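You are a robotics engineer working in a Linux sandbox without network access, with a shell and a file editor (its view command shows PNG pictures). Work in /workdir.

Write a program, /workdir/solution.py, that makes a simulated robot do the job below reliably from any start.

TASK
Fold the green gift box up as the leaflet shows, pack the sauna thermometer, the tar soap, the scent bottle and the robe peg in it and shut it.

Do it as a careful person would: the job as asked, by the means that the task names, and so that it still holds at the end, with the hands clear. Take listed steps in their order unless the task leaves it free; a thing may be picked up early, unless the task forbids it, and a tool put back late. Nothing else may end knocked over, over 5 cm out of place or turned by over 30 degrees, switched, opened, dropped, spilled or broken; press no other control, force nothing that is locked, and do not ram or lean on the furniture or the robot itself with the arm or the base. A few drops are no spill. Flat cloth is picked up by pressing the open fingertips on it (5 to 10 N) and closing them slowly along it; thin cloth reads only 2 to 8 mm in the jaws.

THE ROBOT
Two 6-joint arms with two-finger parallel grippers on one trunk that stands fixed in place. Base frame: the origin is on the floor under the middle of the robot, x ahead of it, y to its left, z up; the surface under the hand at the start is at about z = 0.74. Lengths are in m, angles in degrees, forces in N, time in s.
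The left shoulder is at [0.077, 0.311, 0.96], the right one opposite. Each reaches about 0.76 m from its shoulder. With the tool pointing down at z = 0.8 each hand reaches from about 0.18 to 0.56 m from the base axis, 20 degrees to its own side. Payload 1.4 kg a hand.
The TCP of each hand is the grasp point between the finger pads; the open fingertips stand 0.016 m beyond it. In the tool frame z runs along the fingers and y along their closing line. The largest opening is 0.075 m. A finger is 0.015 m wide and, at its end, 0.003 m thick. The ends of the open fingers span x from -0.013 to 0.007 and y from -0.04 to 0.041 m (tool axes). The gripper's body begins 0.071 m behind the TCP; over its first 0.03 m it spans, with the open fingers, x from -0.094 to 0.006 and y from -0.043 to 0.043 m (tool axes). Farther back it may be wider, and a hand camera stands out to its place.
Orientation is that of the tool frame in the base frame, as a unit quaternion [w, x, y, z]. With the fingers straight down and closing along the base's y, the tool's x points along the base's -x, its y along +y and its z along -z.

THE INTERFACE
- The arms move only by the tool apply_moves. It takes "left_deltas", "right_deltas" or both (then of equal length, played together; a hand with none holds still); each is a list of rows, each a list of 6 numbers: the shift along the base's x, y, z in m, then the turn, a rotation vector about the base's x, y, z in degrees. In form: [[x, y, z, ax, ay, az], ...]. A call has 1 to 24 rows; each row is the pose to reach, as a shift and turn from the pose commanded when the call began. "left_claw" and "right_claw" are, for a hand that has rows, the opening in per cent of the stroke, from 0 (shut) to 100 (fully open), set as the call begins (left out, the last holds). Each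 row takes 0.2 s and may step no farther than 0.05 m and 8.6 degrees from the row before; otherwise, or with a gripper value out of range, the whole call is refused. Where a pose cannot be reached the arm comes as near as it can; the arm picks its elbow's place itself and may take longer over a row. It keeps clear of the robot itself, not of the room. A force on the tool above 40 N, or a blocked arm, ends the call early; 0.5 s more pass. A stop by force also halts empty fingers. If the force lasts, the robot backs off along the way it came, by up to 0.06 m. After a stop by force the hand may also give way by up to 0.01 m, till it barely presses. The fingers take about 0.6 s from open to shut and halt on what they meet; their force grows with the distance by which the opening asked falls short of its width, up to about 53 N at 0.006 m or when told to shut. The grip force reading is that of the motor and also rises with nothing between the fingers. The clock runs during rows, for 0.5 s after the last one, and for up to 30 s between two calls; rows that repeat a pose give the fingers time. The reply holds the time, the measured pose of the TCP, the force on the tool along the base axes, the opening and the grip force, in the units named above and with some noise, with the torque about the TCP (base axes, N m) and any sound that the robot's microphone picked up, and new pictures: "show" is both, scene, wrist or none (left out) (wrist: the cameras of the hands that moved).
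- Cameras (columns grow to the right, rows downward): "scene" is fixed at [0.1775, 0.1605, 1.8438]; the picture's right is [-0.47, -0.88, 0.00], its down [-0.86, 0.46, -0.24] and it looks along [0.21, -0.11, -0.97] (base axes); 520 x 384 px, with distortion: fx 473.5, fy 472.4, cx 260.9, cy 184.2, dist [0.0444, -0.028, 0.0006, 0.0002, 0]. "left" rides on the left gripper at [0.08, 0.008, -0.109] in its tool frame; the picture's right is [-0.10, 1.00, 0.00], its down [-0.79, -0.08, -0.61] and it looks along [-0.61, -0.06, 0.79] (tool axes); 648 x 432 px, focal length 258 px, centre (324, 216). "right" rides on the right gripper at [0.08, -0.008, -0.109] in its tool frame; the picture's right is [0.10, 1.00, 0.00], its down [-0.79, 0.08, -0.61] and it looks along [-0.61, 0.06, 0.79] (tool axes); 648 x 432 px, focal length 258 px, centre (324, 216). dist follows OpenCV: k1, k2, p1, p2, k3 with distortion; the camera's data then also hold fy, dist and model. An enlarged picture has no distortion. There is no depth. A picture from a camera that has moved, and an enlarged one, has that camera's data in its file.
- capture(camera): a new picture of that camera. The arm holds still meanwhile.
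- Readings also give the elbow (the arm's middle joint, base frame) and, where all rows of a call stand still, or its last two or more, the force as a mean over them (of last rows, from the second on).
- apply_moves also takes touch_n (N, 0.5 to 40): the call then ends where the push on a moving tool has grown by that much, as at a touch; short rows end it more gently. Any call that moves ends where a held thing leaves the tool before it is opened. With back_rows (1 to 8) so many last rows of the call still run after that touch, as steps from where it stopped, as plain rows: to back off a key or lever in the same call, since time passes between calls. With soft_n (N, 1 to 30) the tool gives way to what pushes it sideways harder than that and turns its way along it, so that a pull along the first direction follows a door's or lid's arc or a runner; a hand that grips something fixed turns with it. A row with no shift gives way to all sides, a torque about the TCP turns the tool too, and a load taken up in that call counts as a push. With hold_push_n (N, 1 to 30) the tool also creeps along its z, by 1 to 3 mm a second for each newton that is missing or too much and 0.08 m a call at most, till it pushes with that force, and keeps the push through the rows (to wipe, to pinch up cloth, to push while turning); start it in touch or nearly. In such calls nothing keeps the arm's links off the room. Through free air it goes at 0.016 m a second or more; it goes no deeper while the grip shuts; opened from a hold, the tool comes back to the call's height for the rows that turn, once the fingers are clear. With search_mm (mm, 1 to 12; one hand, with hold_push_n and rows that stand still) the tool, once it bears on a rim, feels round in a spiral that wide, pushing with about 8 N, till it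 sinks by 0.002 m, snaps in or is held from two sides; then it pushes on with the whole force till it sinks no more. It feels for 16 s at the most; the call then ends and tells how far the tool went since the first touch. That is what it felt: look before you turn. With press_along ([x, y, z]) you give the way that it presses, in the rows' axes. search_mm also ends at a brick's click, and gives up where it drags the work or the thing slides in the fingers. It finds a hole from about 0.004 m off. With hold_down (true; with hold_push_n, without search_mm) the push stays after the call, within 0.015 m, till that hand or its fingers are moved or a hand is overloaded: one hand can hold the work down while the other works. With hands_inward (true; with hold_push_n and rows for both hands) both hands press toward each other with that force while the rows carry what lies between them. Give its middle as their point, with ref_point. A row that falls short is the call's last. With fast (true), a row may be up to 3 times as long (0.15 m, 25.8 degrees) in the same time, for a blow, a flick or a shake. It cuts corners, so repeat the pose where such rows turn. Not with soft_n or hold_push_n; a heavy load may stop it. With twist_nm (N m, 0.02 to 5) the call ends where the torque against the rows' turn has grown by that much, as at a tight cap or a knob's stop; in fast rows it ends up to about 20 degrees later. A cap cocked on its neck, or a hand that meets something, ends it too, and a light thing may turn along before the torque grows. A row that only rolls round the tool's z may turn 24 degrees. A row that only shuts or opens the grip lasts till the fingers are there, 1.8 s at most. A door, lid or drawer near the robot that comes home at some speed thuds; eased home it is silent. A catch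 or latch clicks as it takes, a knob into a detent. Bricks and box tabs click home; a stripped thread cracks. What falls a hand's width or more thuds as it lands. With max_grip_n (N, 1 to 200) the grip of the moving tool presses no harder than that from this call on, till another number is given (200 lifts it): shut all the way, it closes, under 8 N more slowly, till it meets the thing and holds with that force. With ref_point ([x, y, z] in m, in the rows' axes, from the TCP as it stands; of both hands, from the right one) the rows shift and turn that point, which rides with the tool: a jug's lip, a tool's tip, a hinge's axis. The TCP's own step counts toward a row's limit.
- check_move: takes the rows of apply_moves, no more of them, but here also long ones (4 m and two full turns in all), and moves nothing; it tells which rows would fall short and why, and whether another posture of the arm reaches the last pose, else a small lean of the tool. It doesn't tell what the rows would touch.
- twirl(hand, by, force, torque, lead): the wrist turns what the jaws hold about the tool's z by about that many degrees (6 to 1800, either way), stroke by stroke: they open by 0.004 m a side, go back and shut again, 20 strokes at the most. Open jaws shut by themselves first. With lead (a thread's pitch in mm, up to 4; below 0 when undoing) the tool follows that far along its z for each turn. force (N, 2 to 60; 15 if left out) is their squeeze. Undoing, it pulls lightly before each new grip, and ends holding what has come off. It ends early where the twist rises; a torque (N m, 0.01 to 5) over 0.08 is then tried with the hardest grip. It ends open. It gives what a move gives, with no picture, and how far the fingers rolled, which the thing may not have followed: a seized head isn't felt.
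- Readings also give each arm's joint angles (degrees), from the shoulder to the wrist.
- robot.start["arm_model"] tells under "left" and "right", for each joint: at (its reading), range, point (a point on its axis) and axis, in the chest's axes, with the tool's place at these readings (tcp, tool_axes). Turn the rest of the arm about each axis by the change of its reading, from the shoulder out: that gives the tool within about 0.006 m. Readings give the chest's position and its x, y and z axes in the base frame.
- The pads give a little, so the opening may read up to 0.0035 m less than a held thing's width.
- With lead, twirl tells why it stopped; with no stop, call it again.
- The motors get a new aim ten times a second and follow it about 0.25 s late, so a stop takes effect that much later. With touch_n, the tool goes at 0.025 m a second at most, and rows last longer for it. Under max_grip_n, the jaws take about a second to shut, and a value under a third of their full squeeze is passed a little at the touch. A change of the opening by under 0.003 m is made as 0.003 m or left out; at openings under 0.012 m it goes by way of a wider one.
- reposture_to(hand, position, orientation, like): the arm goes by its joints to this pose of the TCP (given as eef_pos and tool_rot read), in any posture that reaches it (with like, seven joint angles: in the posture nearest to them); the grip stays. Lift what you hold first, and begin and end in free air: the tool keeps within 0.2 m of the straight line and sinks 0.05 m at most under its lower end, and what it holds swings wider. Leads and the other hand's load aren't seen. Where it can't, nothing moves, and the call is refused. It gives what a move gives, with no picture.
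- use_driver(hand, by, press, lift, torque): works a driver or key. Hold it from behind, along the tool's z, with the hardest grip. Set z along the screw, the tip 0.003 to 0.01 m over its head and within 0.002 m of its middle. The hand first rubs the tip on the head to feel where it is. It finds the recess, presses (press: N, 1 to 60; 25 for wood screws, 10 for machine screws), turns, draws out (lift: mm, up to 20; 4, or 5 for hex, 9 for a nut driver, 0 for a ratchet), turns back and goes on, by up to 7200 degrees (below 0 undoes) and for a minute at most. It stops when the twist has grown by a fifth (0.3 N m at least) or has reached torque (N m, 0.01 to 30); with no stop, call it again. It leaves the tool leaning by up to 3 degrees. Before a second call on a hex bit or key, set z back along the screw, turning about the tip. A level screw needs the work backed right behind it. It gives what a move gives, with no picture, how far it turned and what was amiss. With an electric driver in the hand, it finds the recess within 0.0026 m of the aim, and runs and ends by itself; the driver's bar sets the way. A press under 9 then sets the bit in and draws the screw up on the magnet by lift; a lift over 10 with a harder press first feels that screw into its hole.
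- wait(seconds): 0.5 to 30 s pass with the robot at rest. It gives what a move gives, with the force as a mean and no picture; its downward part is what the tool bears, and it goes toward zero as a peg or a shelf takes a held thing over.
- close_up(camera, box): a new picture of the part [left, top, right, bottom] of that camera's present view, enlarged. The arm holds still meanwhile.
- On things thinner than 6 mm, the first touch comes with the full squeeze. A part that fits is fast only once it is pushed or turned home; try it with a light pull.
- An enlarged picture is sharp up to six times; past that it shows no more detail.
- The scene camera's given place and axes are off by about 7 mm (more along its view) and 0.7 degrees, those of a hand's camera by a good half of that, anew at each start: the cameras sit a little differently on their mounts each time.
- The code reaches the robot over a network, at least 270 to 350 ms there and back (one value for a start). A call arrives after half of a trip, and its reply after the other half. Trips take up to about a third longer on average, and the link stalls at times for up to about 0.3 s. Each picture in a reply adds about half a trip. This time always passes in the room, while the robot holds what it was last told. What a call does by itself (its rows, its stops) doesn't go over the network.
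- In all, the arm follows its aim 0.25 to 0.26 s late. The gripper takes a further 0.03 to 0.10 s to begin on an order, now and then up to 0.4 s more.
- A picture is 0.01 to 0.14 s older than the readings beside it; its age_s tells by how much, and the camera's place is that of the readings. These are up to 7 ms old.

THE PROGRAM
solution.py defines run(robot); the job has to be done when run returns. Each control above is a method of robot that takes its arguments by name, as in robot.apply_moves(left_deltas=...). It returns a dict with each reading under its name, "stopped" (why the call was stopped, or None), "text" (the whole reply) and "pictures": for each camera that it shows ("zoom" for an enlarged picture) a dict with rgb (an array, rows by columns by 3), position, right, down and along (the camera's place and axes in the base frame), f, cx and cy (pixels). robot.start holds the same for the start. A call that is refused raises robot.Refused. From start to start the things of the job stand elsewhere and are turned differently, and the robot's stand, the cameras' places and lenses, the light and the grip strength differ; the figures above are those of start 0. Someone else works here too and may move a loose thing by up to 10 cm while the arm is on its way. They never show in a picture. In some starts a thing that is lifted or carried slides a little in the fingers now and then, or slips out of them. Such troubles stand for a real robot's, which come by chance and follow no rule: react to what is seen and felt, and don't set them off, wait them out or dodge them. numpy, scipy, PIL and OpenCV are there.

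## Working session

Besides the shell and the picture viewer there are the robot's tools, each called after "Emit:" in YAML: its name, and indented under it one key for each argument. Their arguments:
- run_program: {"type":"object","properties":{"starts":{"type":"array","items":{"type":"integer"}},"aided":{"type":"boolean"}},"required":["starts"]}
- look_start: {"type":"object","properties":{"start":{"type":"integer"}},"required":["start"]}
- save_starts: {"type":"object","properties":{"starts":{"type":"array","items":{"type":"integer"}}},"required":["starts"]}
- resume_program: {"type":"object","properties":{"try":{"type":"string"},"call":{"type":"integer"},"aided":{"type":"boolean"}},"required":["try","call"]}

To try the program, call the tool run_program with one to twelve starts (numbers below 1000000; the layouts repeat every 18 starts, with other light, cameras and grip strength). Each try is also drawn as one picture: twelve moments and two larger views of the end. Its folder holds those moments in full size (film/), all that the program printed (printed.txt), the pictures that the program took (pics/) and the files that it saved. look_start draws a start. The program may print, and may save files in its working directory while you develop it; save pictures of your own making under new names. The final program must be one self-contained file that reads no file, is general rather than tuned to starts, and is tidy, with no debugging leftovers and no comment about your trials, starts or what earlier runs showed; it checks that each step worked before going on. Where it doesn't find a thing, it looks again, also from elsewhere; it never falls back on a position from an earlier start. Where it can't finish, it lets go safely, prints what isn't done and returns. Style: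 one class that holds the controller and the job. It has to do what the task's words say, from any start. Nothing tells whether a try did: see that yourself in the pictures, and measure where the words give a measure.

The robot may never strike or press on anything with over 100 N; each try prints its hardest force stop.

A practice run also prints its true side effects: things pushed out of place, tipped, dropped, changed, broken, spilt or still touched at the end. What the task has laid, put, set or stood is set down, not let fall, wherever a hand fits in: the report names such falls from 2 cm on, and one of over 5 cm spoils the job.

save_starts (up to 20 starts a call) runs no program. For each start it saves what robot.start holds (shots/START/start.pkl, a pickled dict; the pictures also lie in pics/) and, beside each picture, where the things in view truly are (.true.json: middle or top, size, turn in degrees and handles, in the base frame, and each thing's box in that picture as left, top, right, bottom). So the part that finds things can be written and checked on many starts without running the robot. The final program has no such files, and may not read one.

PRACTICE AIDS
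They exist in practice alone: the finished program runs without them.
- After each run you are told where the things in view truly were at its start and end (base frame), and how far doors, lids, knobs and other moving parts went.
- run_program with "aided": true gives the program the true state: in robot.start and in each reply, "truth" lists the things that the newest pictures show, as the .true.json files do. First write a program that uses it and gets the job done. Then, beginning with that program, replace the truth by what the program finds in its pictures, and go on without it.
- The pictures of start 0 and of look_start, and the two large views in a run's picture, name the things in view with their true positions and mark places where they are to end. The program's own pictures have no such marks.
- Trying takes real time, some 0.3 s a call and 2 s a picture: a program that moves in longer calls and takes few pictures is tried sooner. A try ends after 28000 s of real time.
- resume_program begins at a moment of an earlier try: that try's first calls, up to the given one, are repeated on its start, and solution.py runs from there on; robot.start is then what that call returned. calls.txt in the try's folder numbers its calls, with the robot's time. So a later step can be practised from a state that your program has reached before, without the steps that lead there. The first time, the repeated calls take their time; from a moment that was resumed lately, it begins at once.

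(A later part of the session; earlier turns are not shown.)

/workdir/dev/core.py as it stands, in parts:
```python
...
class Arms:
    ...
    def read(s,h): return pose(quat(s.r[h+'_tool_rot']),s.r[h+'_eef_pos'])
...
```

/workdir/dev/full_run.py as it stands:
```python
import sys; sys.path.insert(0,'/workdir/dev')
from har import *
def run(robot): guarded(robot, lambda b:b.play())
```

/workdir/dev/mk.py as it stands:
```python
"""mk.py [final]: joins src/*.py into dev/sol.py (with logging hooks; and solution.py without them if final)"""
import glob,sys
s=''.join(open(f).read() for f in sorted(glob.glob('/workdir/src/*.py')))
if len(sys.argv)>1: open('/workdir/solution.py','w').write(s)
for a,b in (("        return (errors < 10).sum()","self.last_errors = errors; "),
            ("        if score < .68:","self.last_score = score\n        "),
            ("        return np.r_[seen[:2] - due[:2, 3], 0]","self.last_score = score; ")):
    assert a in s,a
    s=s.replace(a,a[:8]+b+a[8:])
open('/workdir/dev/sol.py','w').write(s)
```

```bash
cd /workdir && cp -r src bak/src_0350 && python3 dev/mk.py final && diff solution.py bak/solution_run143.py; grep -n "#" solution.py | grep -v "# ------" ; grep -n -i "trial\|debug\|todo\|earlier\|truth\|layout\|seed" solution.py; grep -c "^class " solution.py; tail -5 solution.py; python3 - <<'E'
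import ast,re
s=open('/workdir/solution.py').read(); t=ast.parse(s)
names=[n.name for n in ast.walk(t) if isinstance(n,ast.FunctionDef)]+[x.id for n in t.body if isinstance(n,ast.Assign) for g in n.targets for x in ast.walk(g) if isinstance(x,ast.Name)]+[a.asname or a.name for n in t.body if isinstance(n,(ast.Import,ast.ImportFrom)) for a in n.names]
print('unused:',[n for n in set(names) if len(re.findall(r'\b'+n+r'\b',s))<2])
E
```

```text
1311c1311
<                      lambda: np.less(apart(self.box, target), (.006, 2.5)).all(), tries=12)
---
>                      lambda: np.less(apart(self.box, target), (.006, 2.5)).all(), tries=8)
294:# Other ways in which a thing may lie once it has fallen.
317:# The joints: which readings they are, their give in degrees per N m (motor, and gears beyond the
318:# reading), their friction band and play, and their droop, in degrees.
326:# An arm that is stretched farther than this follows badly and misreads its force.
329:# The leaflet as a block in its own frame (x through its thickness, y along its foot, z up its face), how
330:# far it leans back, and what it shows in rows across its face: the height, the colour and the places.
338:# The table from above: the cell size and each cell's place.
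342:# The left hand's stops (x, y, yaw, tilt) on a first and on a further survey of the table.
347:# For each ear, the hand that folds it and that hand's pose on the way (ear's angle, yaw, tilt, toward).
353:# Where the box best lies for each part of the job (x, y, yaw), and how it is folded then.
366:# How each outer panel is folded: the station; the least and the wished angle at rest; the press of the nip; the
367:# hand that nips and the one that sweeps it over, each with its spot along the crease, its outer finger and its
368:# lean; the latter's first and last roll and its last push; the other hand's spot, pose (yaw, tilt, toward) and force.
381:# How far a panel is swept over, and where it then comes to rest.
384:# Where each thing lies in the box (x, y), and how far off it may lie in each direction.
2
            print(f'The job is not finished: {trouble}. Still to do: {"; ".join(steps)}.')


def run(robot):
    BoxPacker(robot).run()
unused: ['__init__']
```

```bash
cd /workdir && grep -n -A6 "^class " solution.py | cut -c1-130
```

```text
389:class Unfinished(Exception):
390-    """A part of the job that can't be done."""
391-
392-
393:class BoxPacker:
394-    """The arms' controller, the seeing and the job."""
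395-
396-    def __init__(self, robot):
397-        self.robot = robot
398-        self.reply = robot.start
399-        self.box = None
```

Emit:
run_program:
  starts: [396,398,399,400,401,402,403,404,413,415]

```text
start 396: the program ran to its end; ended at 1431 s after 603 calls; force stops 1, the hardest at 40 N; side effects: none; picture: runs/146_start396/film.png
truly, at the start (base frame, m): green gift box middle [0.347, 0.009, 0.741], turned -166.0 degrees; sauna thermometer middle [0.52, 0.206, 0.752], turned 115.0 degrees; green gift box inside top [0.348, 0.008, 0.743], turned -166.0 degrees; tar soap middle [0.466, 0.365, 0.752], turned -55.0 degrees; scent bottle middle [0.255, -0.38, 0.752], turned -120.0 degrees; robe peg middle [0.385, -0.379, 0.755], turned 104.0 degrees; green gift box right back ear middle [0.25, -0.123, 0.741], turned to 0.0 degrees (shut 90.0, open 0.0); green gift box right lid wing middle [0.285, -0.222, 0.741], turned to 0.0 degrees (shut 90.0, open 0.0); green gift box front wall middle [0.322, 0.112, 0.741], turned to -0.0 degrees (shut 90.0, open 0.0); green gift box wall top middle [0.316, 0.139, 0.741], turned to -0.0 degrees (shut 90.0, open 0.0); green gift box inner wall middle [0.309, 0.165, 0.741], turned to -0.0 degrees (shut 90.0, open 0.0); green gift box back wall middle [0.372, -0.094, 0.741], turned to -0.0 degrees (shut 90.0, open 0.0); green gift box lid middle [0.396, -0.191, 0.741], turned to 0.0 degrees (shut 90.0, open 0.0); green gift box right front ear middle [0.2, 0.084, 0.741], turned to -0.0 degrees (shut 90.0, open 0.0); green gift box right side middle [0.225, -0.021, 0.741], turned to 0.0 degrees (shut 90.0, open 0.0); green gift box left front ear middle [0.444, 0.143, 0.741], turned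 to -0.0 degrees (shut 90.0, open 0.0)
truly, at the end (base frame, m): green gift box middle [0.35, 0.006, 0.741], turned -178.0 degrees; green gift box inside top [0.35, 0.004, 0.743], turned -178.0 degrees; green gift box wall top middle [0.347, 0.084, 0.79], turned to 88.8 degrees (shut 90.0, open 0.0); green gift box front wall middle [0.347, 0.087, 0.766], turned to 89.5 degrees (shut 90.0, open 0.0); green gift box back wall middle [0.352, -0.077, 0.766], turned to 87.5 degrees (shut 90.0, open 0.0); green gift box inner wall middle [0.348, 0.081, 0.766], turned to 91.7 degrees (shut 90.0, open 0.0); green gift box lid flap middle [0.348, 0.076, 0.764], turned to 83.5 degrees (shut 90.0, open 0.0); green gift box left back ear middle [0.426, -0.071, 0.765], turned to 89.5 degrees (shut 90.0, open 0.0); green gift box lid middle [0.35, -0.001, 0.787], turned to 94.6 degrees (shut 90.0, open 0.0)
truly, parts that move: green gift box right back ear turns from 90 (shut) to 0 (open) degrees: 0 at the start, -77.6 to 163.6 on the way, 89.5 at the end; green gift box right lid wing turns from 90 (shut) to 0 (open) degrees: 0 at the start, 0 to 169.6 on the way, 97 at the end; green gift box front wall turns from 90 (shut) to 0 (open) degrees: -0 at the start, -1.5 to 90.6 on the way, 89.5 at the end; green gift box wall top turns from 90 (shut) to 0 (open) degrees: -0 at the start, -0.3 to 98.1 on the way, 88.8 at the end; green gift box inner wall turns from 90 (shut) to 0 (open) degrees: -0 at the start, -0 to 109.7 on the way, 91.7 at the end; green gift box back wall turns from 90 (shut) to 0 (open) degrees: -0 at the start, -1.3 to 90.6 on the way, 87.5 at the end; green gift box lid turns from 90 (shut) to 0 (open) degrees: 0 at the start, -0.6 to 94.9 on the way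, 94.6 at the end; green gift box right front ear turns from 90 (shut) to 0 (open) degrees: -0 at the start, -77.6 to 162.5 on the way, 89.6 at the end
Trying again: stopped in row 7 (left hand): the force on the tool passed its limit at 40 N (the readings are from after the stop); the commanded pose is now the measured one
Trying again: stopped in row 5 (right hand): the held thing left the tool; the commanded pose is now the measured one

start 398: the program ran to its end; ended at 1350 s after 556 calls; force stops 0; side effects: none; picture: runs/146_start398/film.png
truly, at the start (base frame, m): green gift box middle [0.35, 0.085, 0.741], turned 165.0 degrees; sauna thermometer middle [0.409, 0.457, 0.752], turned -136.0 degrees; green gift box inside top [0.349, 0.083, 0.743], turned 165.0 degrees; tar soap middle [0.53, 0.381, 0.752], turned 133.0 degrees; scent bottle middle [0.516, -0.092, 0.752], turned -89.0 degrees; robe peg middle [0.389, -0.323, 0.755], turned -73.0 degrees; green gift box inner wall middle [0.39, 0.24, 0.741], turned to -0.0 degrees (shut 90.0, open 0.0); green gift box wall top middle [0.383, 0.214, 0.741], turned to -0.0 degrees (shut 90.0, open 0.0); green gift box front wall middle [0.376, 0.187, 0.741], turned to -0.0 degrees (shut 90.0, open 0.0); green gift box right front ear middle [0.255, 0.221, 0.741], turned to -0.0 degrees (shut 90.0, open 0.0); green gift box left front ear middle [0.498, 0.157, 0.741], turned to -0.0 degrees (shut 90.0, open 0.0); green gift box right side middle [0.228, 0.117, 0.741], turned to 0.0 degrees (shut 90.0, open 0.0); green gift box left side middle [0.471, 0.053, 0.741], turned to 0.0 degrees (shut 90.0, open 0.0); green gift box back wall middle [0.323, -0.017, 0.741], turned to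 -0.0 degrees (shut 90.0, open 0.0); green gift box lid flap middle [0.273, -0.207, 0.741], turned to 0.0 degrees (shut 90.0, open 0.0); green gift box right back ear middle [0.201, 0.015, 0.741], turned to 0.0 degrees (shut 90.0, open 0.0)
truly, at the end (base frame, m): green gift box middle [0.355, 0.011, 0.741], turned -178.0 degrees; green gift box inside top [0.355, 0.01, 0.743], turned -178.0 degrees; green gift box wall top middle [0.352, 0.09, 0.79], turned to 88.9 degrees (shut 90.0, open 0.0); green gift box front wall middle [0.352, 0.093, 0.766], turned to 89.5 degrees (shut 90.0, open 0.0); green gift box back wall middle [0.357, -0.071, 0.766], turned to 87.5 degrees (shut 90.0, open 0.0); green gift box inner wall middle [0.352, 0.087, 0.766], turned to 91.6 degrees (shut 90.0, open 0.0); green gift box lid flap middle [0.353, 0.082, 0.765], turned to 84.1 degrees (shut 90.0, open 0.0); green gift box left back ear middle [0.431, -0.065, 0.765], turned to 89.5 degrees (shut 90.0, open 0.0); green gift box lid middle [0.355, 0.004, 0.787], turned to 94.1 degrees (shut 90.0, open 0.0)
truly, parts that move: green gift box inner wall turns from 90 (shut) to 0 (open) degrees: -0 at the start, -0 to 108.4 on the way, 91.6 at the end; green gift box wall top turns from 90 (shut) to 0 (open) degrees: -0 at the start, -0.3 to 97.8 on the way, 88.9 at the end; green gift box front wall turns from 90 (shut) to 0 (open) degrees: -0 at the start, -1.3 to 90.6 on the way, 89.5 at the end; green gift box right front ear turns from 90 (shut) to 0 (open) degrees: -0 at the start, -77.2 to 162.4 on the way, 89.6 at the end; green gift box left front ear turns from 90 (shut) to 0 (open) degrees: -0 at the start, -74.2 to 162.5 on the way, 89.6 at the end; green gift box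 right side turns from 90 (shut) to 0 (open) degrees: 0 at the start, 0 to 160.5 on the way, 91.5 at the end; green gift box left side turns from 90 (shut) to 0 (open) degrees: 0 at the start, 0 to 159.7 on the way, 90.5 at the end; green gift box back wall turns from 90 (shut) to 0 (open) degrees: -0 at the start, -1.3 to 90.6 on the way, 87.5 at the end

start 399: the program ran to its end; ended at 1435 s after 608 calls; force stops 0; side effects: none; picture: runs/146_start399/film.png
truly, at the start (base frame, m): green gift box middle [0.283, 0.064, 0.741], turned 171.0 degrees; sauna thermometer middle [0.444, 0.355, 0.752], turned -81.0 degrees; green gift box inside top [0.283, 0.063, 0.743], turned 171.0 degrees; tar soap middle [0.264, 0.345, 0.752], turned 167.0 degrees; scent bottle middle [0.508, -0.36, 0.752], turned 28.0 degrees; robe peg middle [0.347, -0.393, 0.755], turned -178.0 degrees; green gift box wall top middle [0.303, 0.196, 0.741], turned to -0.0 degrees (shut 90.0, open 0.0); green gift box lid middle [0.252, -0.14, 0.741], turned to 0.0 degrees (shut 90.0, open 0.0); green gift box front wall middle [0.299, 0.169, 0.741], turned to -0.0 degrees (shut 90.0, open 0.0); green gift box left lid wing middle [0.366, -0.16, 0.741], turned to 0.0 degrees (shut 90.0, open 0.0); green gift box inner wall middle [0.307, 0.223, 0.741], turned to -0.0 degrees (shut 90.0, open 0.0); green gift box left front ear middle [0.423, 0.152, 0.741], turned to -0.0 degrees (shut 90.0, open 0.0); green gift box back wall middle [0.267, -0.04, 0.741], turned to -0.0 degrees (shut 90.0, open 0.0); green gift box left back ear middle [0.391, -0.058, 0.741], turned to 0.0 degrees (shut 90.0, open 0.0); green gift box lid flap middle [0.238, -0.234, 0.741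], turned to 0.0 degrees (shut 90.0, open 0.0); green gift box left side middle [0.407, 0.046, 0.741], turned to 0.0 degrees (shut 90.0, open 0.0)
truly, at the end (base frame, m): green gift box middle [0.355, -0.001, 0.741], turned -180.0 degrees; green gift box inside top [0.355, -0.003, 0.743], turned -180.0 degrees; green gift box wall top middle [0.354, 0.077, 0.789], turned to 94.7 degrees (shut 90.0, open 0.0); green gift box front wall middle [0.354, 0.08, 0.766], turned to 89.4 degrees (shut 90.0, open 0.0); green gift box back wall middle [0.355, -0.084, 0.766], turned to 87.6 degrees (shut 90.0, open 0.0); green gift box inner wall middle [0.354, 0.073, 0.765], turned to 84.5 degrees (shut 90.0, open 0.0); green gift box lid flap middle [0.354, 0.069, 0.764], turned to 84.9 degrees (shut 90.0, open 0.0); green gift box left back ear middle [0.429, -0.079, 0.765], turned to 89.5 degrees (shut 90.0, open 0.0); green gift box lid middle [0.355, -0.008, 0.786], turned to 94.7 degrees (shut 90.0, open 0.0)
truly, parts that move: green gift box wall top turns from 90 (shut) to 0 (open) degrees: -0 at the start, -0.3 to 98.1 on the way, 94.7 at the end; green gift box lid turns from 90 (shut) to 0 (open) degrees: 0 at the start, -0.5 to 94.9 on the way, 94.7 at the end; green gift box front wall turns from 90 (shut) to 0 (open) degrees: -0 at the start, -0.6 to 90.6 on the way, 89.4 at the end; green gift box left lid wing turns from 90 (shut) to 0 (open) degrees: 0 at the start, 0 to 169.4 on the way, 97.5 at the end; green gift box inner wall turns from 90 (shut) to 0 (open) degrees: -0 at the start, -0.1 to 110.2 on the way, 84.5 at the end; green gift box left front ear turns from 90 (shut) to 0 (open) degrees: -0 at the start, -76.4 to 163.5 on the way, 89.6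 at the end; green gift box back wall turns from 90 (shut) to 0 (open) degrees: -0 at the start, -1.3 to 90.5 on the way, 87.6 at the end; green gift box left back ear turns from 90 (shut) to 0 (open) degrees: 0 at the start, -76.3 to 159.7 on the way, 89.5 at the end

start 400: the program ran to its end; ended at 1360 s after 578 calls; force stops 0; side effects: none; picture: runs/146_start400/film.png
truly, at the start (base frame, m): green gift box middle [0.392, -0.123, 0.741], turned 171.0 degrees; sauna thermometer middle [0.467, 0.199, 0.752], turned -40.0 degrees; green gift box inside top [0.392, -0.125, 0.743], turned 171.0 degrees; tar soap middle [0.35, 0.219, 0.752], turned 15.0 degrees; scent bottle middle [0.566, -0.317, 0.752], turned 102.0 degrees; robe peg middle [0.469, -0.534, 0.755], turned 0.0 degrees; green gift box right front ear middle [0.284, 0.002, 0.741], turned to -0.0 degrees (shut 90.0, open 0.0); green gift box right back ear middle [0.252, -0.208, 0.741], turned to 0.0 degrees (shut 90.0, open 0.0); green gift box back wall middle [0.376, -0.228, 0.741], turned to -0.0 degrees (shut 90.0, open 0.0); green gift box right lid wing middle [0.246, -0.313, 0.741], turned to 0.0 degrees (shut 90.0, open 0.0); green gift box lid middle [0.361, -0.327, 0.741], turned to 0.0 degrees (shut 90.0, open 0.0); green gift box right side middle [0.268, -0.104, 0.741], turned to 0.0 degrees (shut 90.0, open 0.0); green gift box wall top middle [0.412, 0.008, 0.741], turned to -0.0 degrees (shut 90.0, open 0.0); green gift box inner wall middle [0.416, 0.035, 0.741], turned to -0.0 degrees (shut 90.0, open 0.0); green gift box front wall middle [0.408, -0.019, 0.741], turned to -0.0 degrees (shut 90.0, open 0.0); green gift box lid flap middle [0.347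, -0.422, 0.741], turned to 0.0 degrees (shut 90.0, open 0.0)
truly, at the end (base frame, m): green gift box middle [0.354, 0.02, 0.741], turned -177.0 degrees; green gift box wall top middle [0.35, 0.098, 0.789], turned to 93.8 degrees (shut 90.0, open 0.0); green gift box front wall middle [0.35, 0.101, 0.766], turned to 89.4 degrees (shut 90.0, open 0.0); green gift box inner wall middle [0.35, 0.094, 0.765], turned to 85.3 degrees (shut 90.0, open 0.0); green gift box back wall middle [0.359, -0.063, 0.766], turned to 87.5 degrees (shut 90.0, open 0.0); green gift box lid flap middle [0.35, 0.09, 0.764], turned to 84.9 degrees (shut 90.0, open 0.0); green gift box left back ear middle [0.433, -0.055, 0.765], turned to 89.4 degrees (shut 90.0, open 0.0)
truly, parts that move: green gift box right front ear turns from 90 (shut) to 0 (open) degrees: -0 at the start, -76.2 to 164.9 on the way, 89.6 at the end; green gift box right back ear turns from 90 (shut) to 0 (open) degrees: 0 at the start, -76.2 to 163.4 on the way, 89.5 at the end; green gift box back wall turns from 90 (shut) to 0 (open) degrees: -0 at the start, -1.4 to 90.6 on the way, 87.5 at the end; green gift box right lid wing turns from 90 (shut) to 0 (open) degrees: 0 at the start, 0 to 167 on the way, 95.7 at the end; green gift box lid turns from 90 (shut) to 0 (open) degrees: 0 at the start, -0.4 to 94.9 on the way, 94.8 at the end; green gift box right side turns from 90 (shut) to 0 (open) degrees: 0 at the start, 0 to 160.2 on the way, 91.4 at the end; green gift box wall top turns from 90 (shut) to 0 (open) degrees: -0 at the start, -0.3 to 97.9 on the way, 93.8 at the end; green gift box inner wall turns from 90 (shut) to 0 (open) degrees: -0 at the start, -0.4 to 109 on the way, 85.3 at the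 end
Trying again: stopped in row 8 (left hand): the held thing left the tool; the commanded pose is now the measured one

start 401: the program ran to its end; ended at 1258 s after 538 calls; force stops 0; side effects: none; picture: runs/146_start401/film.png
truly, at the start (base frame, m): green gift box middle [0.439, 0.141, 0.741], turned 165.0 degrees; sauna thermometer middle [0.452, 0.487, 0.752], turned 131.0 degrees; green gift box inside top [0.438, 0.139, 0.743], turned 165.0 degrees; tar soap middle [0.349, 0.497, 0.752], turned -70.0 degrees; scent bottle middle [0.321, -0.305, 0.752], turned -9.0 degrees; robe peg middle [0.513, -0.332, 0.755], turned -39.0 degrees; green gift box right lid wing middle [0.272, -0.03, 0.741], turned to 0.0 degrees (shut 90.0, open 0.0); green gift box right front ear middle [0.346, 0.278, 0.741], turned to -0.0 degrees (shut 90.0, open 0.0); green gift box right side middle [0.318, 0.174, 0.741], turned to 0.0 degrees (shut 90.0, open 0.0); green gift box lid middle [0.384, -0.058, 0.741], turned to 0.0 degrees (shut 90.0, open 0.0); green gift box right back ear middle [0.29, 0.073, 0.741], turned to 0.0 degrees (shut 90.0, open 0.0); green gift box lid flap middle [0.358, -0.151, 0.741], turned to 0.0 degrees (shut 90.0, open 0.0); green gift box front wall middle [0.467, 0.243, 0.741], turned to -0.0 degrees (shut 90.0, open 0.0); green gift box back wall middle [0.411, 0.039, 0.741], turned to -0.0 degrees (shut 90.0, open 0.0); green gift box wall top middle [0.474, 0.269, 0.741], turned to -0.0 degrees (shut 90.0, open 0.0); green gift box inner wall middle [0.481, 0.295, 0.741], turned to -0.0 degrees (shut 90.0, open 0.0)
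truly, at the end (base frame, m): green gift box middle [0.362, 0.002, 0.741], turned -180.0 degrees; green gift box inside top [0.362, 0.001, 0.743], turned -180.0 degrees; green gift box wall top middle [0.362, 0.081, 0.79], turned to 89.1 degrees (shut 90.0, open 0.0); green gift box front wall middle [0.362, 0.084, 0.766], turned to 89.5 degrees (shut 90.0, open 0.0); green gift box back wall middle [0.362, -0.08, 0.766], turned to 87.5 degrees (shut 90.0, open 0.0); green gift box inner wall middle [0.362, 0.078, 0.766], turned to 91.5 degrees (shut 90.0, open 0.0); green gift box lid flap middle [0.362, 0.073, 0.765], turned to 83.7 degrees (shut 90.0, open 0.0); green gift box left back ear middle [0.436, -0.076, 0.765], turned to 89.4 degrees (shut 90.0, open 0.0); green gift box lid middle [0.362, -0.005, 0.787], turned to 94.4 degrees (shut 90.0, open 0.0)
truly, parts that move: green gift box right lid wing turns from 90 (shut) to 0 (open) degrees: 0 at the start, 0 to 165.7 on the way, 95.3 at the end; green gift box right front ear turns from 90 (shut) to 0 (open) degrees: -0 at the start, -76.4 to 162.2 on the way, 89.6 at the end; green gift box right side turns from 90 (shut) to 0 (open) degrees: 0 at the start, 0 to 160.2 on the way, 91.5 at the end; green gift box lid turns from 90 (shut) to 0 (open) degrees: 0 at the start, -0.3 to 94.9 on the way, 94.4 at the end; green gift box right back ear turns from 90 (shut) to 0 (open) degrees: 0 at the start, -76.4 to 160.9 on the way, 89.5 at the end; green gift box lid flap turns from 90 (shut) to 0 (open) degrees: 0 at the start, 0 to 120.1 on the way, 83.7 at the end; green gift box front wall turns from 90 (shut) to 0 (open) degrees: -0 at the start, -0.9 to 90.6 on the way, 89.5 at the end; green gift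 box back wall turns from 90 (shut) to 0 (open) degrees: -0 at the start, -1.4 to 90.5 on the way, 87.5 at the end

start 402: the program ran to its end; ended at 1326 s after 548 calls; force stops 0; side effects: none; picture: runs/146_start402/film.png
truly, at the start (base frame, m): green gift box middle [0.339, 0.028, 0.741], turned -161.0 degrees; sauna thermometer middle [0.472, 0.338, 0.752], turned 115.0 degrees; green gift box inside top [0.339, 0.026, 0.743], turned -161.0 degrees; tar soap middle [0.53, 0.205, 0.752], turned -64.0 degrees; scent bottle middle [0.543, -0.381, 0.752], turned 51.0 degrees; robe peg middle [0.35, -0.356, 0.755], turned -102.0 degrees; green gift box front wall middle [0.304, 0.128, 0.741], turned to -0.0 degrees (shut 90.0, open 0.0); green gift box wall top middle [0.295, 0.154, 0.741], turned to -0.0 degrees (shut 90.0, open 0.0); green gift box right lid wing middle [0.298, -0.208, 0.741], turned to 0.0 degrees (shut 90.0, open 0.0); green gift box inner wall middle [0.286, 0.179, 0.741], turned to -0.0 degrees (shut 90.0, open 0.0); green gift box lid middle [0.406, -0.167, 0.741], turned to 0.0 degrees (shut 90.0, open 0.0); green gift box lid flap middle [0.438, -0.258, 0.741], turned to 0.0 degrees (shut 90.0, open 0.0); green gift box right back ear middle [0.255, -0.113, 0.741], turned to 0.0 degrees (shut 90.0, open 0.0); green gift box left front ear middle [0.422, 0.17, 0.741], turned to -0.0 degrees (shut 90.0, open 0.0); green gift box back wall middle [0.373, -0.072, 0.741], turned to -0.0 degrees (shut 90.0, open 0.0); green gift box right front ear middle [0.185, 0.088, 0.741], turned to -0.0 degrees (shut 90.0, open 0.0)
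truly, at the end (base frame, m): green gift box middle [0.35, 0.002, 0.741], turned -180.0 degrees; green gift box inside top [0.35, 0.001, 0.743], turned -180.0 degrees; green gift box wall top middle [0.35, 0.081, 0.79], turned to 89.3 degrees (shut 90.0, open 0.0); green gift box front wall middle [0.35, 0.084, 0.766], turned to 89.4 degrees (shut 90.0, open 0.0); green gift box back wall middle [0.35, -0.08, 0.766], turned to 87.5 degrees (shut 90.0, open 0.0); green gift box inner wall middle [0.35, 0.077, 0.766], turned to 90.5 degrees (shut 90.0, open 0.0); green gift box lid flap middle [0.35, 0.073, 0.766], turned to 85.0 degrees (shut 90.0, open 0.0); green gift box left back ear middle [0.424, -0.076, 0.765], turned to 89.5 degrees (shut 90.0, open 0.0); green gift box lid middle [0.35, -0.005, 0.787], turned to 94.1 degrees (shut 90.0, open 0.0)
truly, parts that move: green gift box front wall turns from 90 (shut) to 0 (open) degrees: -0 at the start, -1.5 to 90.6 on the way, 89.4 at the end; green gift box wall top turns from 90 (shut) to 0 (open) degrees: -0 at the start, -0.3 to 98.1 on the way, 89.3 at the end; green gift box right lid wing turns from 90 (shut) to 0 (open) degrees: 0 at the start, 0 to 166.7 on the way, 95.9 at the end; green gift box inner wall turns from 90 (shut) to 0 (open) degrees: -0 at the start, -0.8 to 110.1 on the way, 90.5 at the end; green gift box lid turns from 90 (shut) to 0 (open) degrees: 0 at the start, -0.2 to 94.9 on the way, 94.1 at the end; green gift box lid flap turns from 90 (shut) to 0 (open) degrees: 0 at the start, 0 to 129.1 on the way, 85 at the end; green gift box right back ear turns from 90 (shut) to 0 (open) degrees: 0 at the start, -77.3 to 161.6 on the way, 89.5 at the end; green gift box left front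 ear turns from 90 (shut) to 0 (open) degrees: -0 at the start, -74 to 161.6 on the way, 89.6 at the end

start 403: the program ran to its end; ended at 3707 s after 1611 calls; force stops 0; side effects: none; picture: runs/146_start403/film.png
truly, at the start (base frame, m): green gift box middle [0.347, 0.041, 0.741], turned -173.0 degrees; sauna thermometer middle [0.426, 0.404, 0.752], turned -173.0 degrees; green gift box inside top [0.347, 0.04, 0.743], turned -173.0 degrees; tar soap middle [0.325, 0.31, 0.752], turned -125.0 degrees; scent bottle middle [0.332, -0.353, 0.752], turned 179.0 degrees; robe peg middle [0.576, -0.272, 0.755], turned 136.0 degrees; green gift box back wall middle [0.359, -0.064, 0.741], turned to -0.0 degrees (shut 90.0, open 0.0); green gift box lid middle [0.37, -0.164, 0.741], turned to 0.0 degrees (shut 90.0, open 0.0); green gift box right back ear middle [0.234, -0.078, 0.741], turned to 0.0 degrees (shut 90.0, open 0.0); green gift box right lid wing middle [0.256, -0.18, 0.741], turned to 0.0 degrees (shut 90.0, open 0.0); green gift box lid flap middle [0.381, -0.259, 0.741], turned to 0.0 degrees (shut 90.0, open 0.0); green gift box right side middle [0.222, 0.027, 0.741], turned to 0.0 degrees (shut 90.0, open 0.0); green gift box left lid wing middle [0.485, -0.153, 0.741], turned to 0.0 degrees (shut 90.0, open 0.0); green gift box left back ear middle [0.483, -0.049, 0.741], turned to 0.0 degrees (shut 90.0, open 0.0); green gift box front wall middle [0.334, 0.146, 0.741], turned to -0.0 degrees (shut 90.0, open 0.0); green gift box wall top middle [0.331, 0.174, 0.741], turned to -0.0 degrees (shut 90.0, open 0.0)
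truly, at the end (base frame, m): green gift box middle [0.357, 0.008, 0.741], turned 175.0 degrees; green gift box inside top [0.357, 0.006, 0.743], turned 175.0 degrees; green gift box wall top middle [0.364, 0.086, 0.79], turned to 89.1 degrees (shut 90.0, open 0.0); green gift box front wall middle [0.364, 0.09, 0.766], turned to 89.5 degrees (shut 90.0, open 0.0); green gift box inner wall middle [0.363, 0.083, 0.766], turned to 91.4 degrees (shut 90.0, open 0.0); green gift box lid flap middle [0.363, 0.079, 0.766], turned to 84.1 degrees (shut 90.0, open 0.0); green gift box back wall middle [0.35, -0.074, 0.766], turned to 87.5 degrees (shut 90.0, open 0.0); green gift box left back ear middle [0.425, -0.076, 0.765], turned to 89.4 degrees (shut 90.0, open 0.0); green gift box right side middle [0.256, 0.016, 0.766], turned to 90.5 degrees (shut 90.0, open 0.0); green gift box right lid wing middle [0.262, 0.011, 0.769], turned to 95.4 degrees (shut 90.0, open 0.0); green gift box lid middle [0.357, 0.001, 0.787], turned to 94.1 degrees (shut 90.0, open 0.0)
truly, parts that move: green gift box back wall turns from 90 (shut) to 0 (open) degrees: -0 at the start, -1.5 to 90.6 on the way, 87.5 at the end; green gift box lid turns from 90 (shut) to 0 (open) degrees: 0 at the start, -3.4 to 94.9 on the way, 94.1 at the end; green gift box right back ear turns from 90 (shut) to 0 (open) degrees: 0 at the start, -76.8 to 164.3 on the way, 89.5 at the end; green gift box right lid wing turns from 90 (shut) to 0 (open) degrees: 0 at the start, 0 to 166.1 on the way, 95.4 at the end; green gift box lid flap turns from 90 (shut) to 0 (open) degrees: 0 at the start, 0 to 123.2 on the way, 84.1 at the end; green gift box right side turns from 90 (shut) to 0 (open) degrees: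 0 at the start, 0 to 160.4 on the way, 90.5 at the end; green gift box left lid wing turns from 90 (shut) to 0 (open) degrees: 0 at the start, 0 to 171.7 on the way, 98.5 at the end; green gift box left back ear turns from 90 (shut) to 0 (open) degrees: 0 at the start, -74.9 to 157.6 on the way, 89.4 at the end
Trying again: a hand fell short of its pose

start 404: the program ran to its end; ended at 1309 s after 559 calls; force stops 0; side effects: none; picture: runs/146_start404/film.png
truly, at the start (base frame, m): green gift box middle [0.41, 0.033, 0.741], turned -175.0 degrees; sauna thermometer middle [0.527, 0.305, 0.752], turned -162.0 degrees; green gift box inside top [0.41, 0.031, 0.743], turned -175.0 degrees; tar soap middle [0.351, 0.326, 0.752], turned 142.0 degrees; scent bottle middle [0.442, -0.377, 0.752], turned 161.0 degrees; robe peg middle [0.246, -0.259, 0.755], turned -102.0 degrees; green gift box wall top middle [0.398, 0.166, 0.741], turned to -0.0 degrees (shut 90.0, open 0.0); green gift box inner wall middle [0.395, 0.193, 0.741], turned to -0.0 degrees (shut 90.0, open 0.0); green gift box front wall middle [0.4, 0.139, 0.741], turned to -0.0 degrees (shut 90.0, open 0.0); green gift box right front ear middle [0.275, 0.129, 0.741], turned to -0.0 degrees (shut 90.0, open 0.0); green gift box right back ear middle [0.294, -0.083, 0.741], turned to 0.0 degrees (shut 90.0, open 0.0); green gift box right lid wing middle [0.314, -0.186, 0.741], turned to 0.0 degrees (shut 90.0, open 0.0); green gift box right side middle [0.285, 0.022, 0.741], turned to 0.0 degrees (shut 90.0, open 0.0); green gift box back wall middle [0.419, -0.072, 0.741], turned to -0.0 degrees (shut 90.0, open 0.0); green gift box left front ear middle [0.525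, 0.151, 0.741], turned to -0.0 degrees (shut 90.0, open 0.0); green gift box lid middle [0.428, -0.172, 0.741], turned to 0.0 degrees (shut 90.0, open 0.0)
truly, at the end (base frame, m): green gift box middle [0.337, 0.012, 0.741], turned -179.0 degrees; green gift box inside top [0.337, 0.01, 0.743], turned -179.0 degrees; green gift box wall top middle [0.336, 0.09, 0.79], turned to 87.6 degrees (shut 90.0, open 0.0); green gift box front wall middle [0.336, 0.094, 0.766], turned to 89.4 degrees (shut 90.0, open 0.0); green gift box inner wall middle [0.336, 0.087, 0.766], turned to 91.9 degrees (shut 90.0, open 0.0); green gift box lid flap middle [0.336, 0.082, 0.768], turned to 86.2 degrees (shut 90.0, open 0.0); green gift box back wall middle [0.338, -0.071, 0.766], turned to 87.4 degrees (shut 90.0, open 0.0); green gift box lid middle [0.337, 0.005, 0.789], turned to 93.1 degrees (shut 90.0, open 0.0)
truly, parts that move: green gift box wall top turns from 90 (shut) to 0 (open) degrees: -0 at the start, -0.3 to 98 on the way, 87.6 at the end; green gift box inner wall turns from 90 (shut) to 0 (open) degrees: -0 at the start, -0.5 to 112.3 on the way, 91.9 at the end; green gift box front wall turns from 90 (shut) to 0 (open) degrees: -0 at the start, -0.6 to 90.6 on the way, 89.4 at the end; green gift box right front ear turns from 90 (shut) to 0 (open) degrees: -0 at the start, -75.7 to 163.6 on the way, 89.6 at the end; green gift box right back ear turns from 90 (shut) to 0 (open) degrees: 0 at the start, -75.7 to 160.8 on the way, 89.5 at the end; green gift box right lid wing turns from 90 (shut) to 0 (open) degrees: 0 at the start, 0 to 161.7 on the way, 92.9 at the end; green gift box right side turns from 90 (shut) to 0 (open) degrees: 0 at the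 start, 0 to 160 on the way, 91.2 at the end; green gift box back wall turns from 90 (shut) to 0 (open) degrees: -0 at the start, -1.5 to 90.5 on the way, 87.4 at the end

start 413: the program ran to its end; ended at 1476 s after 590 calls; force stops 0; side effects: none; picture: runs/146_start413/film.png
truly, at the start (base frame, m): green gift box middle [0.257, 0.26, 0.741], turned -121.0 degrees; green gift box inside top [0.258, 0.259, 0.743], turned -121.0 degrees; tar soap middle [0.196, 0.553, 0.752], turned -101.0 degrees; scent bottle middle [0.358, -0.057, 0.752], turned 43.0 degrees; robe peg middle [0.501, -0.034, 0.755], turned 138.0 degrees; green gift box right back ear middle [0.283, 0.099, 0.741], turned to 0.0 degrees (shut 90.0, open 0.0); green gift box right lid wing middle [0.378, 0.054, 0.741], turned to 0.0 degrees (shut 90.0, open 0.0); green gift box left side middle [0.321, 0.368, 0.741], turned to 0.0 degrees (shut 90.0, open 0.0); green gift box right side middle [0.193, 0.152, 0.741], turned to 0.0 degrees (shut 90.0, open 0.0); green gift box left front ear middle [0.229, 0.423, 0.741], turned to -0.0 degrees (shut 90.0, open 0.0); green gift box front wall middle [0.166, 0.314, 0.741], turned to -0.0 degrees (shut 90.0, open 0.0); green gift box left back ear middle [0.412, 0.314, 0.741], turned to 0.0 degrees (shut 90.0, open 0.0); green gift box back wall middle [0.348, 0.206, 0.741], turned to -0.0 degrees (shut 90.0, open 0.0); green gift box wall top middle [0.143, 0.328, 0.741], turned to -0.0 degrees (shut 90.0, open 0.0); green gift box lid middle [0.434, 0.155, 0.741], turned to 0.0 degrees (shut 90.0, open 0.0); leaflet middle [0.483, 0.5, 0.873], turned -47.0 degrees
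truly, at the end (base frame, m): green gift box middle [0.342, 0.002, 0.741], turned 179.0 degrees; leaflet middle [0.483, 0.5, 0.873], turned -47.0 degrees; green gift box wall top middle [0.343, 0.08, 0.79], turned to 89.8 degrees (shut 90.0, open 0.0); green gift box front wall middle [0.343, 0.083, 0.766], turned to 89.5 degrees (shut 90.0, open 0.0); green gift box back wall middle [0.342, -0.081, 0.766], turned to 87.5 degrees (shut 90.0, open 0.0); green gift box inner wall middle [0.343, 0.077, 0.766], turned to 90.8 degrees (shut 90.0, open 0.0); green gift box lid flap middle [0.343, 0.072, 0.766], turned to 84.2 degrees (shut 90.0, open 0.0); green gift box left front ear middle [0.415, 0.079, 0.765], turned to 89.6 degrees (shut 90.0, open 0.0); green gift box left back ear middle [0.416, -0.078, 0.765], turned to 89.5 degrees (shut 90.0, open 0.0); green gift box lid middle [0.342, -0.006, 0.787], turned to 94.0 degrees (shut 90.0, open 0.0)
truly, parts that move: green gift box right back ear turns from 90 (shut) to 0 (open) degrees: 0 at the start, -78.5 to 161.5 on the way, 89.5 at the end; green gift box right lid wing turns from 90 (shut) to 0 (open) degrees: 0 at the start, 0 to 171.1 on the way, 98.1 at the end; green gift box left side turns from 90 (shut) to 0 (open) degrees: 0 at the start, 0 to 160 on the way, 91.4 at the end; green gift box right side turns from 90 (shut) to 0 (open) degrees: 0 at the start, 0 to 160.8 on the way, 90.5 at the end; green gift box left front ear turns from 90 (shut) to 0 (open) degrees: -0 at the start, -75.5 to 162.7 on the way, 89.6 at the end; green gift box front wall turns from 90 (shut) to 0 (open) degrees: -0 at the start, -1.5 to 90.6 on the way, 89.5 at the end; green gift box left back ear turns from 90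 (shut) to 0 (open) degrees: 0 at the start, -75.5 to 161.4 on the way, 89.5 at the end; green gift box back wall turns from 90 (shut) to 0 (open) degrees: -0 at the start, -1.4 to 90.6 on the way, 87.5 at the end

start 415: the program ran to its end; ended at 1870 s after 794 calls; force stops 0; side effects: none; picture: runs/146_start415/film.png
truly, at the start (base frame, m): green gift box middle [0.334, -0.017, 0.741], turned -4.0 degrees; sauna thermometer middle [0.341, 0.368, 0.752], turned 136.0 degrees; green gift box inside top [0.334, -0.016, 0.743], turned -4.0 degrees; tar soap middle [0.502, 0.288, 0.752], turned 4.0 degrees; scent bottle middle [0.358, -0.509, 0.752], turned -128.0 degrees; robe peg middle [0.424, -0.341, 0.755], turned -98.0 degrees; green gift box back wall middle [0.34, 0.088, 0.741], turned to -0.0 degrees (shut 90.0, open 0.0); green gift box lid middle [0.346, 0.189, 0.741], turned to 0.0 degrees (shut 90.0, open 0.0); green gift box left back ear middle [0.215, 0.095, 0.741], turned to 0.0 degrees (shut 90.0, open 0.0); green gift box left lid wing middle [0.231, 0.199, 0.741], turned to 0.0 degrees (shut 90.0, open 0.0); green gift box right back ear middle [0.465, 0.08, 0.741], turned to 0.0 degrees (shut 90.0, open 0.0); green gift box right lid wing middle [0.462, 0.185, 0.741], turned to 0.0 degrees (shut 90.0, open 0.0); green gift box lid flap middle [0.352, 0.285, 0.741], turned to 0.0 degrees (shut 90.0, open 0.0); green gift box left side middle [0.208, -0.01, 0.741], turned to 0.0 degrees (shut 90.0, open 0.0); green gift box inner wall middle [0.324, -0.177, 0.741], turned to 0.0 degrees (shut 90.0, open 0.0); green gift box wall top middle [0.325, -0.15, 0.741], turned to -0.0 degrees (shut 90.0, open 0.0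)
truly, at the end (base frame, m): green gift box middle [0.346, -0.015, 0.741], turned 0.0 degrees; green gift box inside top [0.346, -0.013, 0.743], turned 0.0 degrees; green gift box wall top middle [0.346, -0.093, 0.79], turned to 89.7 degrees (shut 90.0, open 0.0); green gift box back wall middle [0.347, 0.068, 0.766], turned to 87.5 degrees (shut 90.0, open 0.0); green gift box front wall middle [0.346, -0.097, 0.766], turned to 89.5 degrees (shut 90.0, open 0.0); green gift box inner wall middle [0.346, -0.09, 0.766], turned to 90.9 degrees (shut 90.0, open 0.0); green gift box right back ear middle [0.421, 0.063, 0.765], turned to 89.5 degrees (shut 90.0, open 0.0); green gift box lid middle [0.346, -0.008, 0.787], turned to 94.5 degrees (shut 90.0, open 0.0)
truly, parts that move: green gift box back wall turns from 90 (shut) to 0 (open) degrees: -0 at the start, -1.4 to 90.6 on the way, 87.5 at the end; green gift box lid turns from 90 (shut) to 0 (open) degrees: 0 at the start, -0.4 to 94.9 on the way, 94.5 at the end; green gift box left back ear turns from 90 (shut) to 0 (open) degrees: 0 at the start, -77 to 164.6 on the way, 89.4 at the end; green gift box left lid wing turns from 90 (shut) to 0 (open) degrees: 0 at the start, 0 to 165.1 on the way, 94.6 at the end; green gift box right back ear turns from 90 (shut) to 0 (open) degrees: 0 at the start, -74.8 to 158 on the way, 89.5 at the end; green gift box right lid wing turns from 90 (shut) to 0 (open) degrees: 0 at the start, 0 to 165 on the way, 94.7 at the end; green gift box lid flap turns from 90 (shut) to 0 (open) degrees: 0 at the start, 0 to 118.1 on the way, 83.6 at the end; green gift box left side turns from 90 (shut) to 0 (open) degrees: 0 at the start, 0 to 160.4 on the way, 90.2 at the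 end
Trying again: stopped in row 15 (left hand): the held thing left the tool; the commanded pose is now the measured one
```

```bash
cd /workdir && cp solution.py bak/solution_run146.py; python3 tools/endpics 146; for d in runs/146_*; do echo "$d: $(cat $d/printed.txt | cut -c1-140)"; done
```

```text
runs/146_start396: Trying again: stopped in row 7 (left hand): the force on the tool passed its limit at 40 N (the readings are from after the stop); the comma
Trying again: stopped in row 5 (right hand): the held thing left the tool; the commanded pose is now the measured one
runs/146_start398: 
runs/146_start399: 
runs/146_start400: Trying again: stopped in row 8 (left hand): the held thing left the tool; the commanded pose is now the measured one
runs/146_start401: 
runs/146_start402: 
runs/146_start403: Trying again: a hand fell short of its pose
runs/146_start404: 
runs/146_start413: 
runs/146_start415: Trying again: stopped in row 15 (left hand): the held thing left the tool; the commanded pose is now the measured one
```

```bash
cd /workdir; python3 -c "
import cv2; a=cv2.imread('/tmp/m.png'); cv2.imwrite('/tmp/m2.png',cv2.resize(a,None,fx=.75,fy=.75,interpolation=cv2.INTER_AREA))"; ls runs/146_start403 runs/146_start403/film; ls runs/146_start403/pics/*.png | wc -l; sed -n '1,3p;700,712p' runs/146_start403/calls.txt | cut -c1-150
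```

```text
runs/146_start403:
calls.txt
film
film.png
pics
printed.txt
solution.py

runs/146_start403/film:
00_0s.png
01_88s.png
02_186s.png
03_369s.png
04_577s.png
05_982s.png
06_1218s.png
07_1676s.png
08_2063s.png
09_2830s.png
10_3304s.png
11_3707s.png
497
1 3.6 s apply_moves
2 3.9 s capture
3 4.5 s capture
700 1610.6 s apply_moves
701 1610.9 s capture
702 1618.1 s apply_moves
703 1618.4 s capture
704 1620.4 s apply_moves
705 1623.2 s apply_moves
706 1625.0 s apply_moves
707 1626.9 s apply_moves
708 1628.3 s apply_moves
709 1633.0 s apply_moves
710 1633.3 s capture
711 1633.9 s capture
712 1638.7 s apply_moves
```

View /tmp/m2.png

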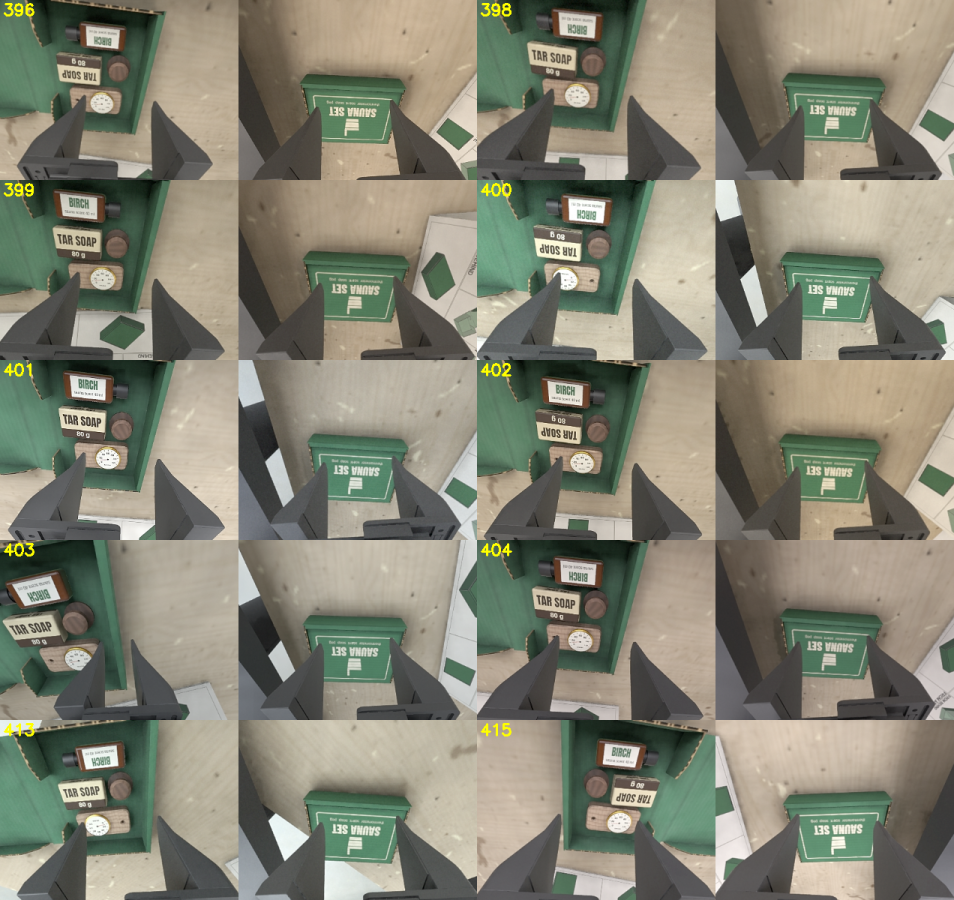

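View /workdir/runs/146_start403/film.png

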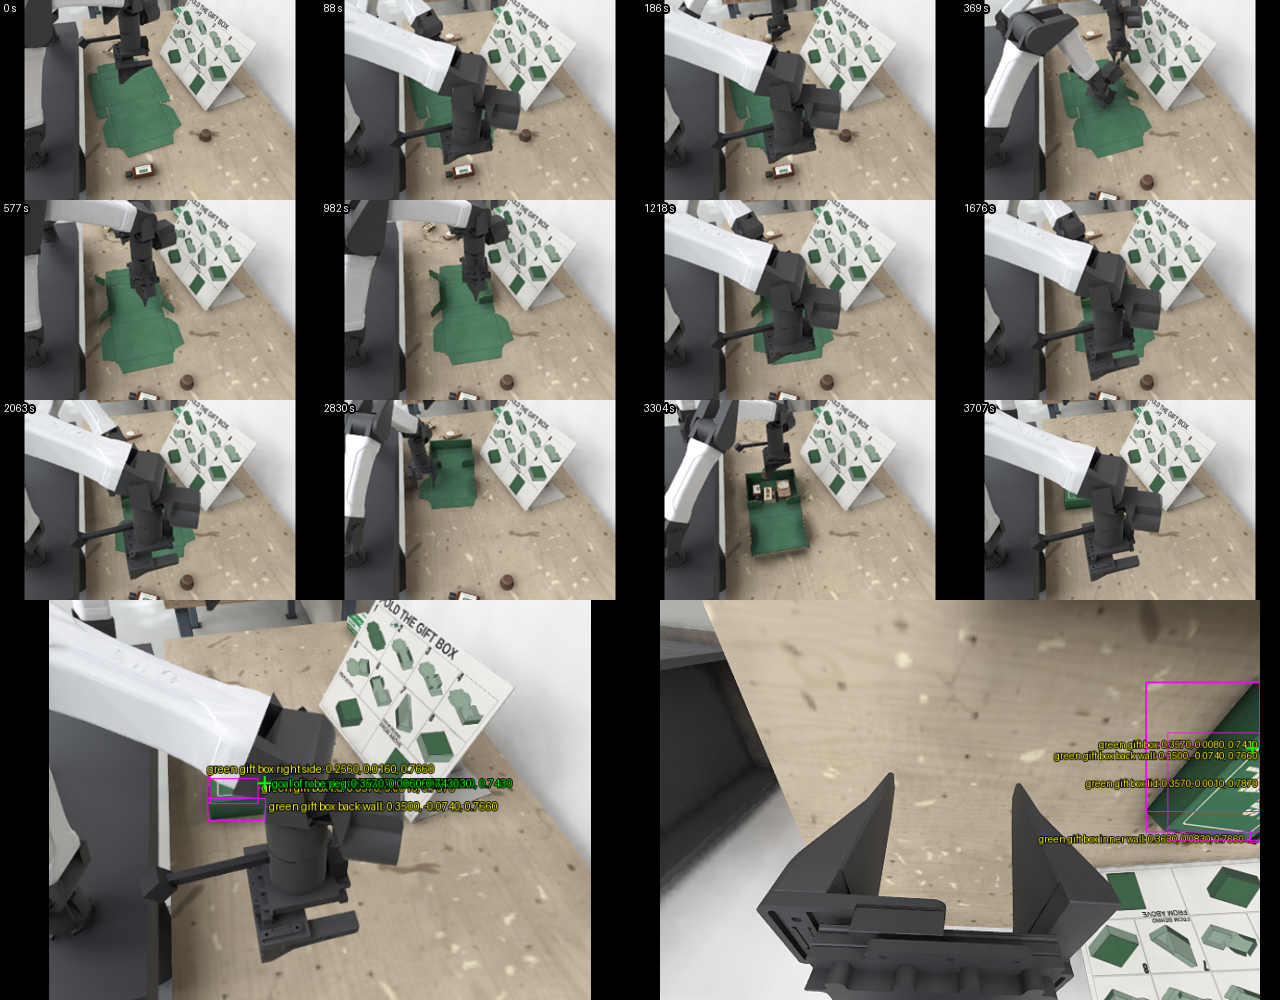

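```bash
cd /workdir && for s in 403 415; do awk '{c=substr($4,1,1); if($4=="apply_moves")c="."; printf "%s",c; if(NR%160==0) printf " %d %ds\n",NR,$2}' runs/146_start$s/calls.txt; echo; echo; done; cp dev/full_run.py solution.py
```

```text
.cc.cc.cc.cc.cc..c.c..c..c.c.c.c.c.c.c.c..c.c.c.c.c.c.c.c.c.c.c..c.c....c.....c.c.c....c.....c.c.c....c.....c.c.c....c.....c.cc.c....cc.c......cc.c......w...cc. 160 383s
c......cc.c......cc.c........w...cc.c......cc.c...w....cc.c......cc.c......cc.c......cc.c......cc.c......cc.c......cc.c......cc.c......cc.c......cc.c......cc.c. 320 741s
.....cc.c......cc.c...w....cc.c.....cc.c......cc.c......cc.c......cc.c......cc.c......cc.c......cc.c......cc.c......cc.c......cc.c......cc.c......cc.c......cc.c 480 1101s
...w...cc.c......cc.c......cc.c......cc.c......cc.c......cc.c......cc.c......cc.c......cc.c......cc.c......cc.c......cc.c......cc.c...w...cc.c.....cc.c......cc. 640 1465s
c.c......cc.c.c......cc.c.c......cc.c.c......cc.c.c......cc.c.c......cc.c.c......cc.c.c......cc.c.c......cc.c.c......cc.c.c......cc.c.c......cc.c.c......cc.c.c. 800 1855s
.....cc.c.c......cc.c.c......cc.c.c......cc.c.c......cc.c.c......cc.c.c......cc.c.c......cc.c.c......cc.c.c......cc.c.c......cc.c.c......cc.c.c................. 960 2240s
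.......cc.c.c......cc.c.c......cc.c.c......cc.c.c......cc.c.c......cc.c.c......cc.c.c......cc.c.c......cc.c.c......cc.c.c......cc.c.c......cc.c.c......cc.c.c... 1120 2632s
cc.c......cc.c......cc.cc.c......cc.c.......w....cc.c......cc.c......cc.c......cc.c......cc.c......cc.c......rr..cc.c......cc.c......cc.c......cc.c......cc.c... 1280 2966s
...cc.c......cc.c......cc.c......cc.c.......w...cc.c......cc.c.....w...cc.c......cc.c.c.....c.....c.cc.c.c.....c.....c.cc.c.c.....c.....c.cc.c.c.....c.....c.cc. 1440 3325s
c.........cc.c......cc.c......cc.c......cc.c......cc.c......cc.c......cc.c......cc.c......cc.c......cc.c......cc.c......cc.c......cc.c.........cc.c............. 1600 3674s
....cc.c...

.cc.cc.cc.cc.cc....rr..cc.cc.cc.cc.cc..c.c..c..c.c.c.c.c.c.c.c..c.c.c.c.c..c.c.c.c.c.c..c.c....c.....c.c.c....c.....c.c.c....c.....c..cc.c....cc.c......cc.c.... 160 375s
..w...cc.c......cc.c......cc.c........w...cc.c......cc.c...w....cc.c...w....cc.c.....cc.c......cc.c......cc.c......cc.c......cc.c......cc.c......cc.c...w...cc.c 320 752s
...w...cc.c.....cc.c......cc.c.c......cc.c.c......cc.c.c......cc.c.c......cc.c.c......cc.c.c......cc.c.c......cc.c.c......cc.c.c......cc.c.c......cc.c.c......cc 480 1147s
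.c.c......cc.c.c......cc.c.c........................cc.c.c......cc.c.c...cc.c......cc.c......cc.c.......w....cc.c......cc.c......cc.c.......w...cc.c......cc.c.. 640 1508s
...w...cc.c......cc.c.c........rr..c.cc.c.c.....c.....c.cc.c.c.....c.....c.cc..c.c.....c.....c.cc.c.c....c.....c.cc.c.........cc.c.................cc.c...
```

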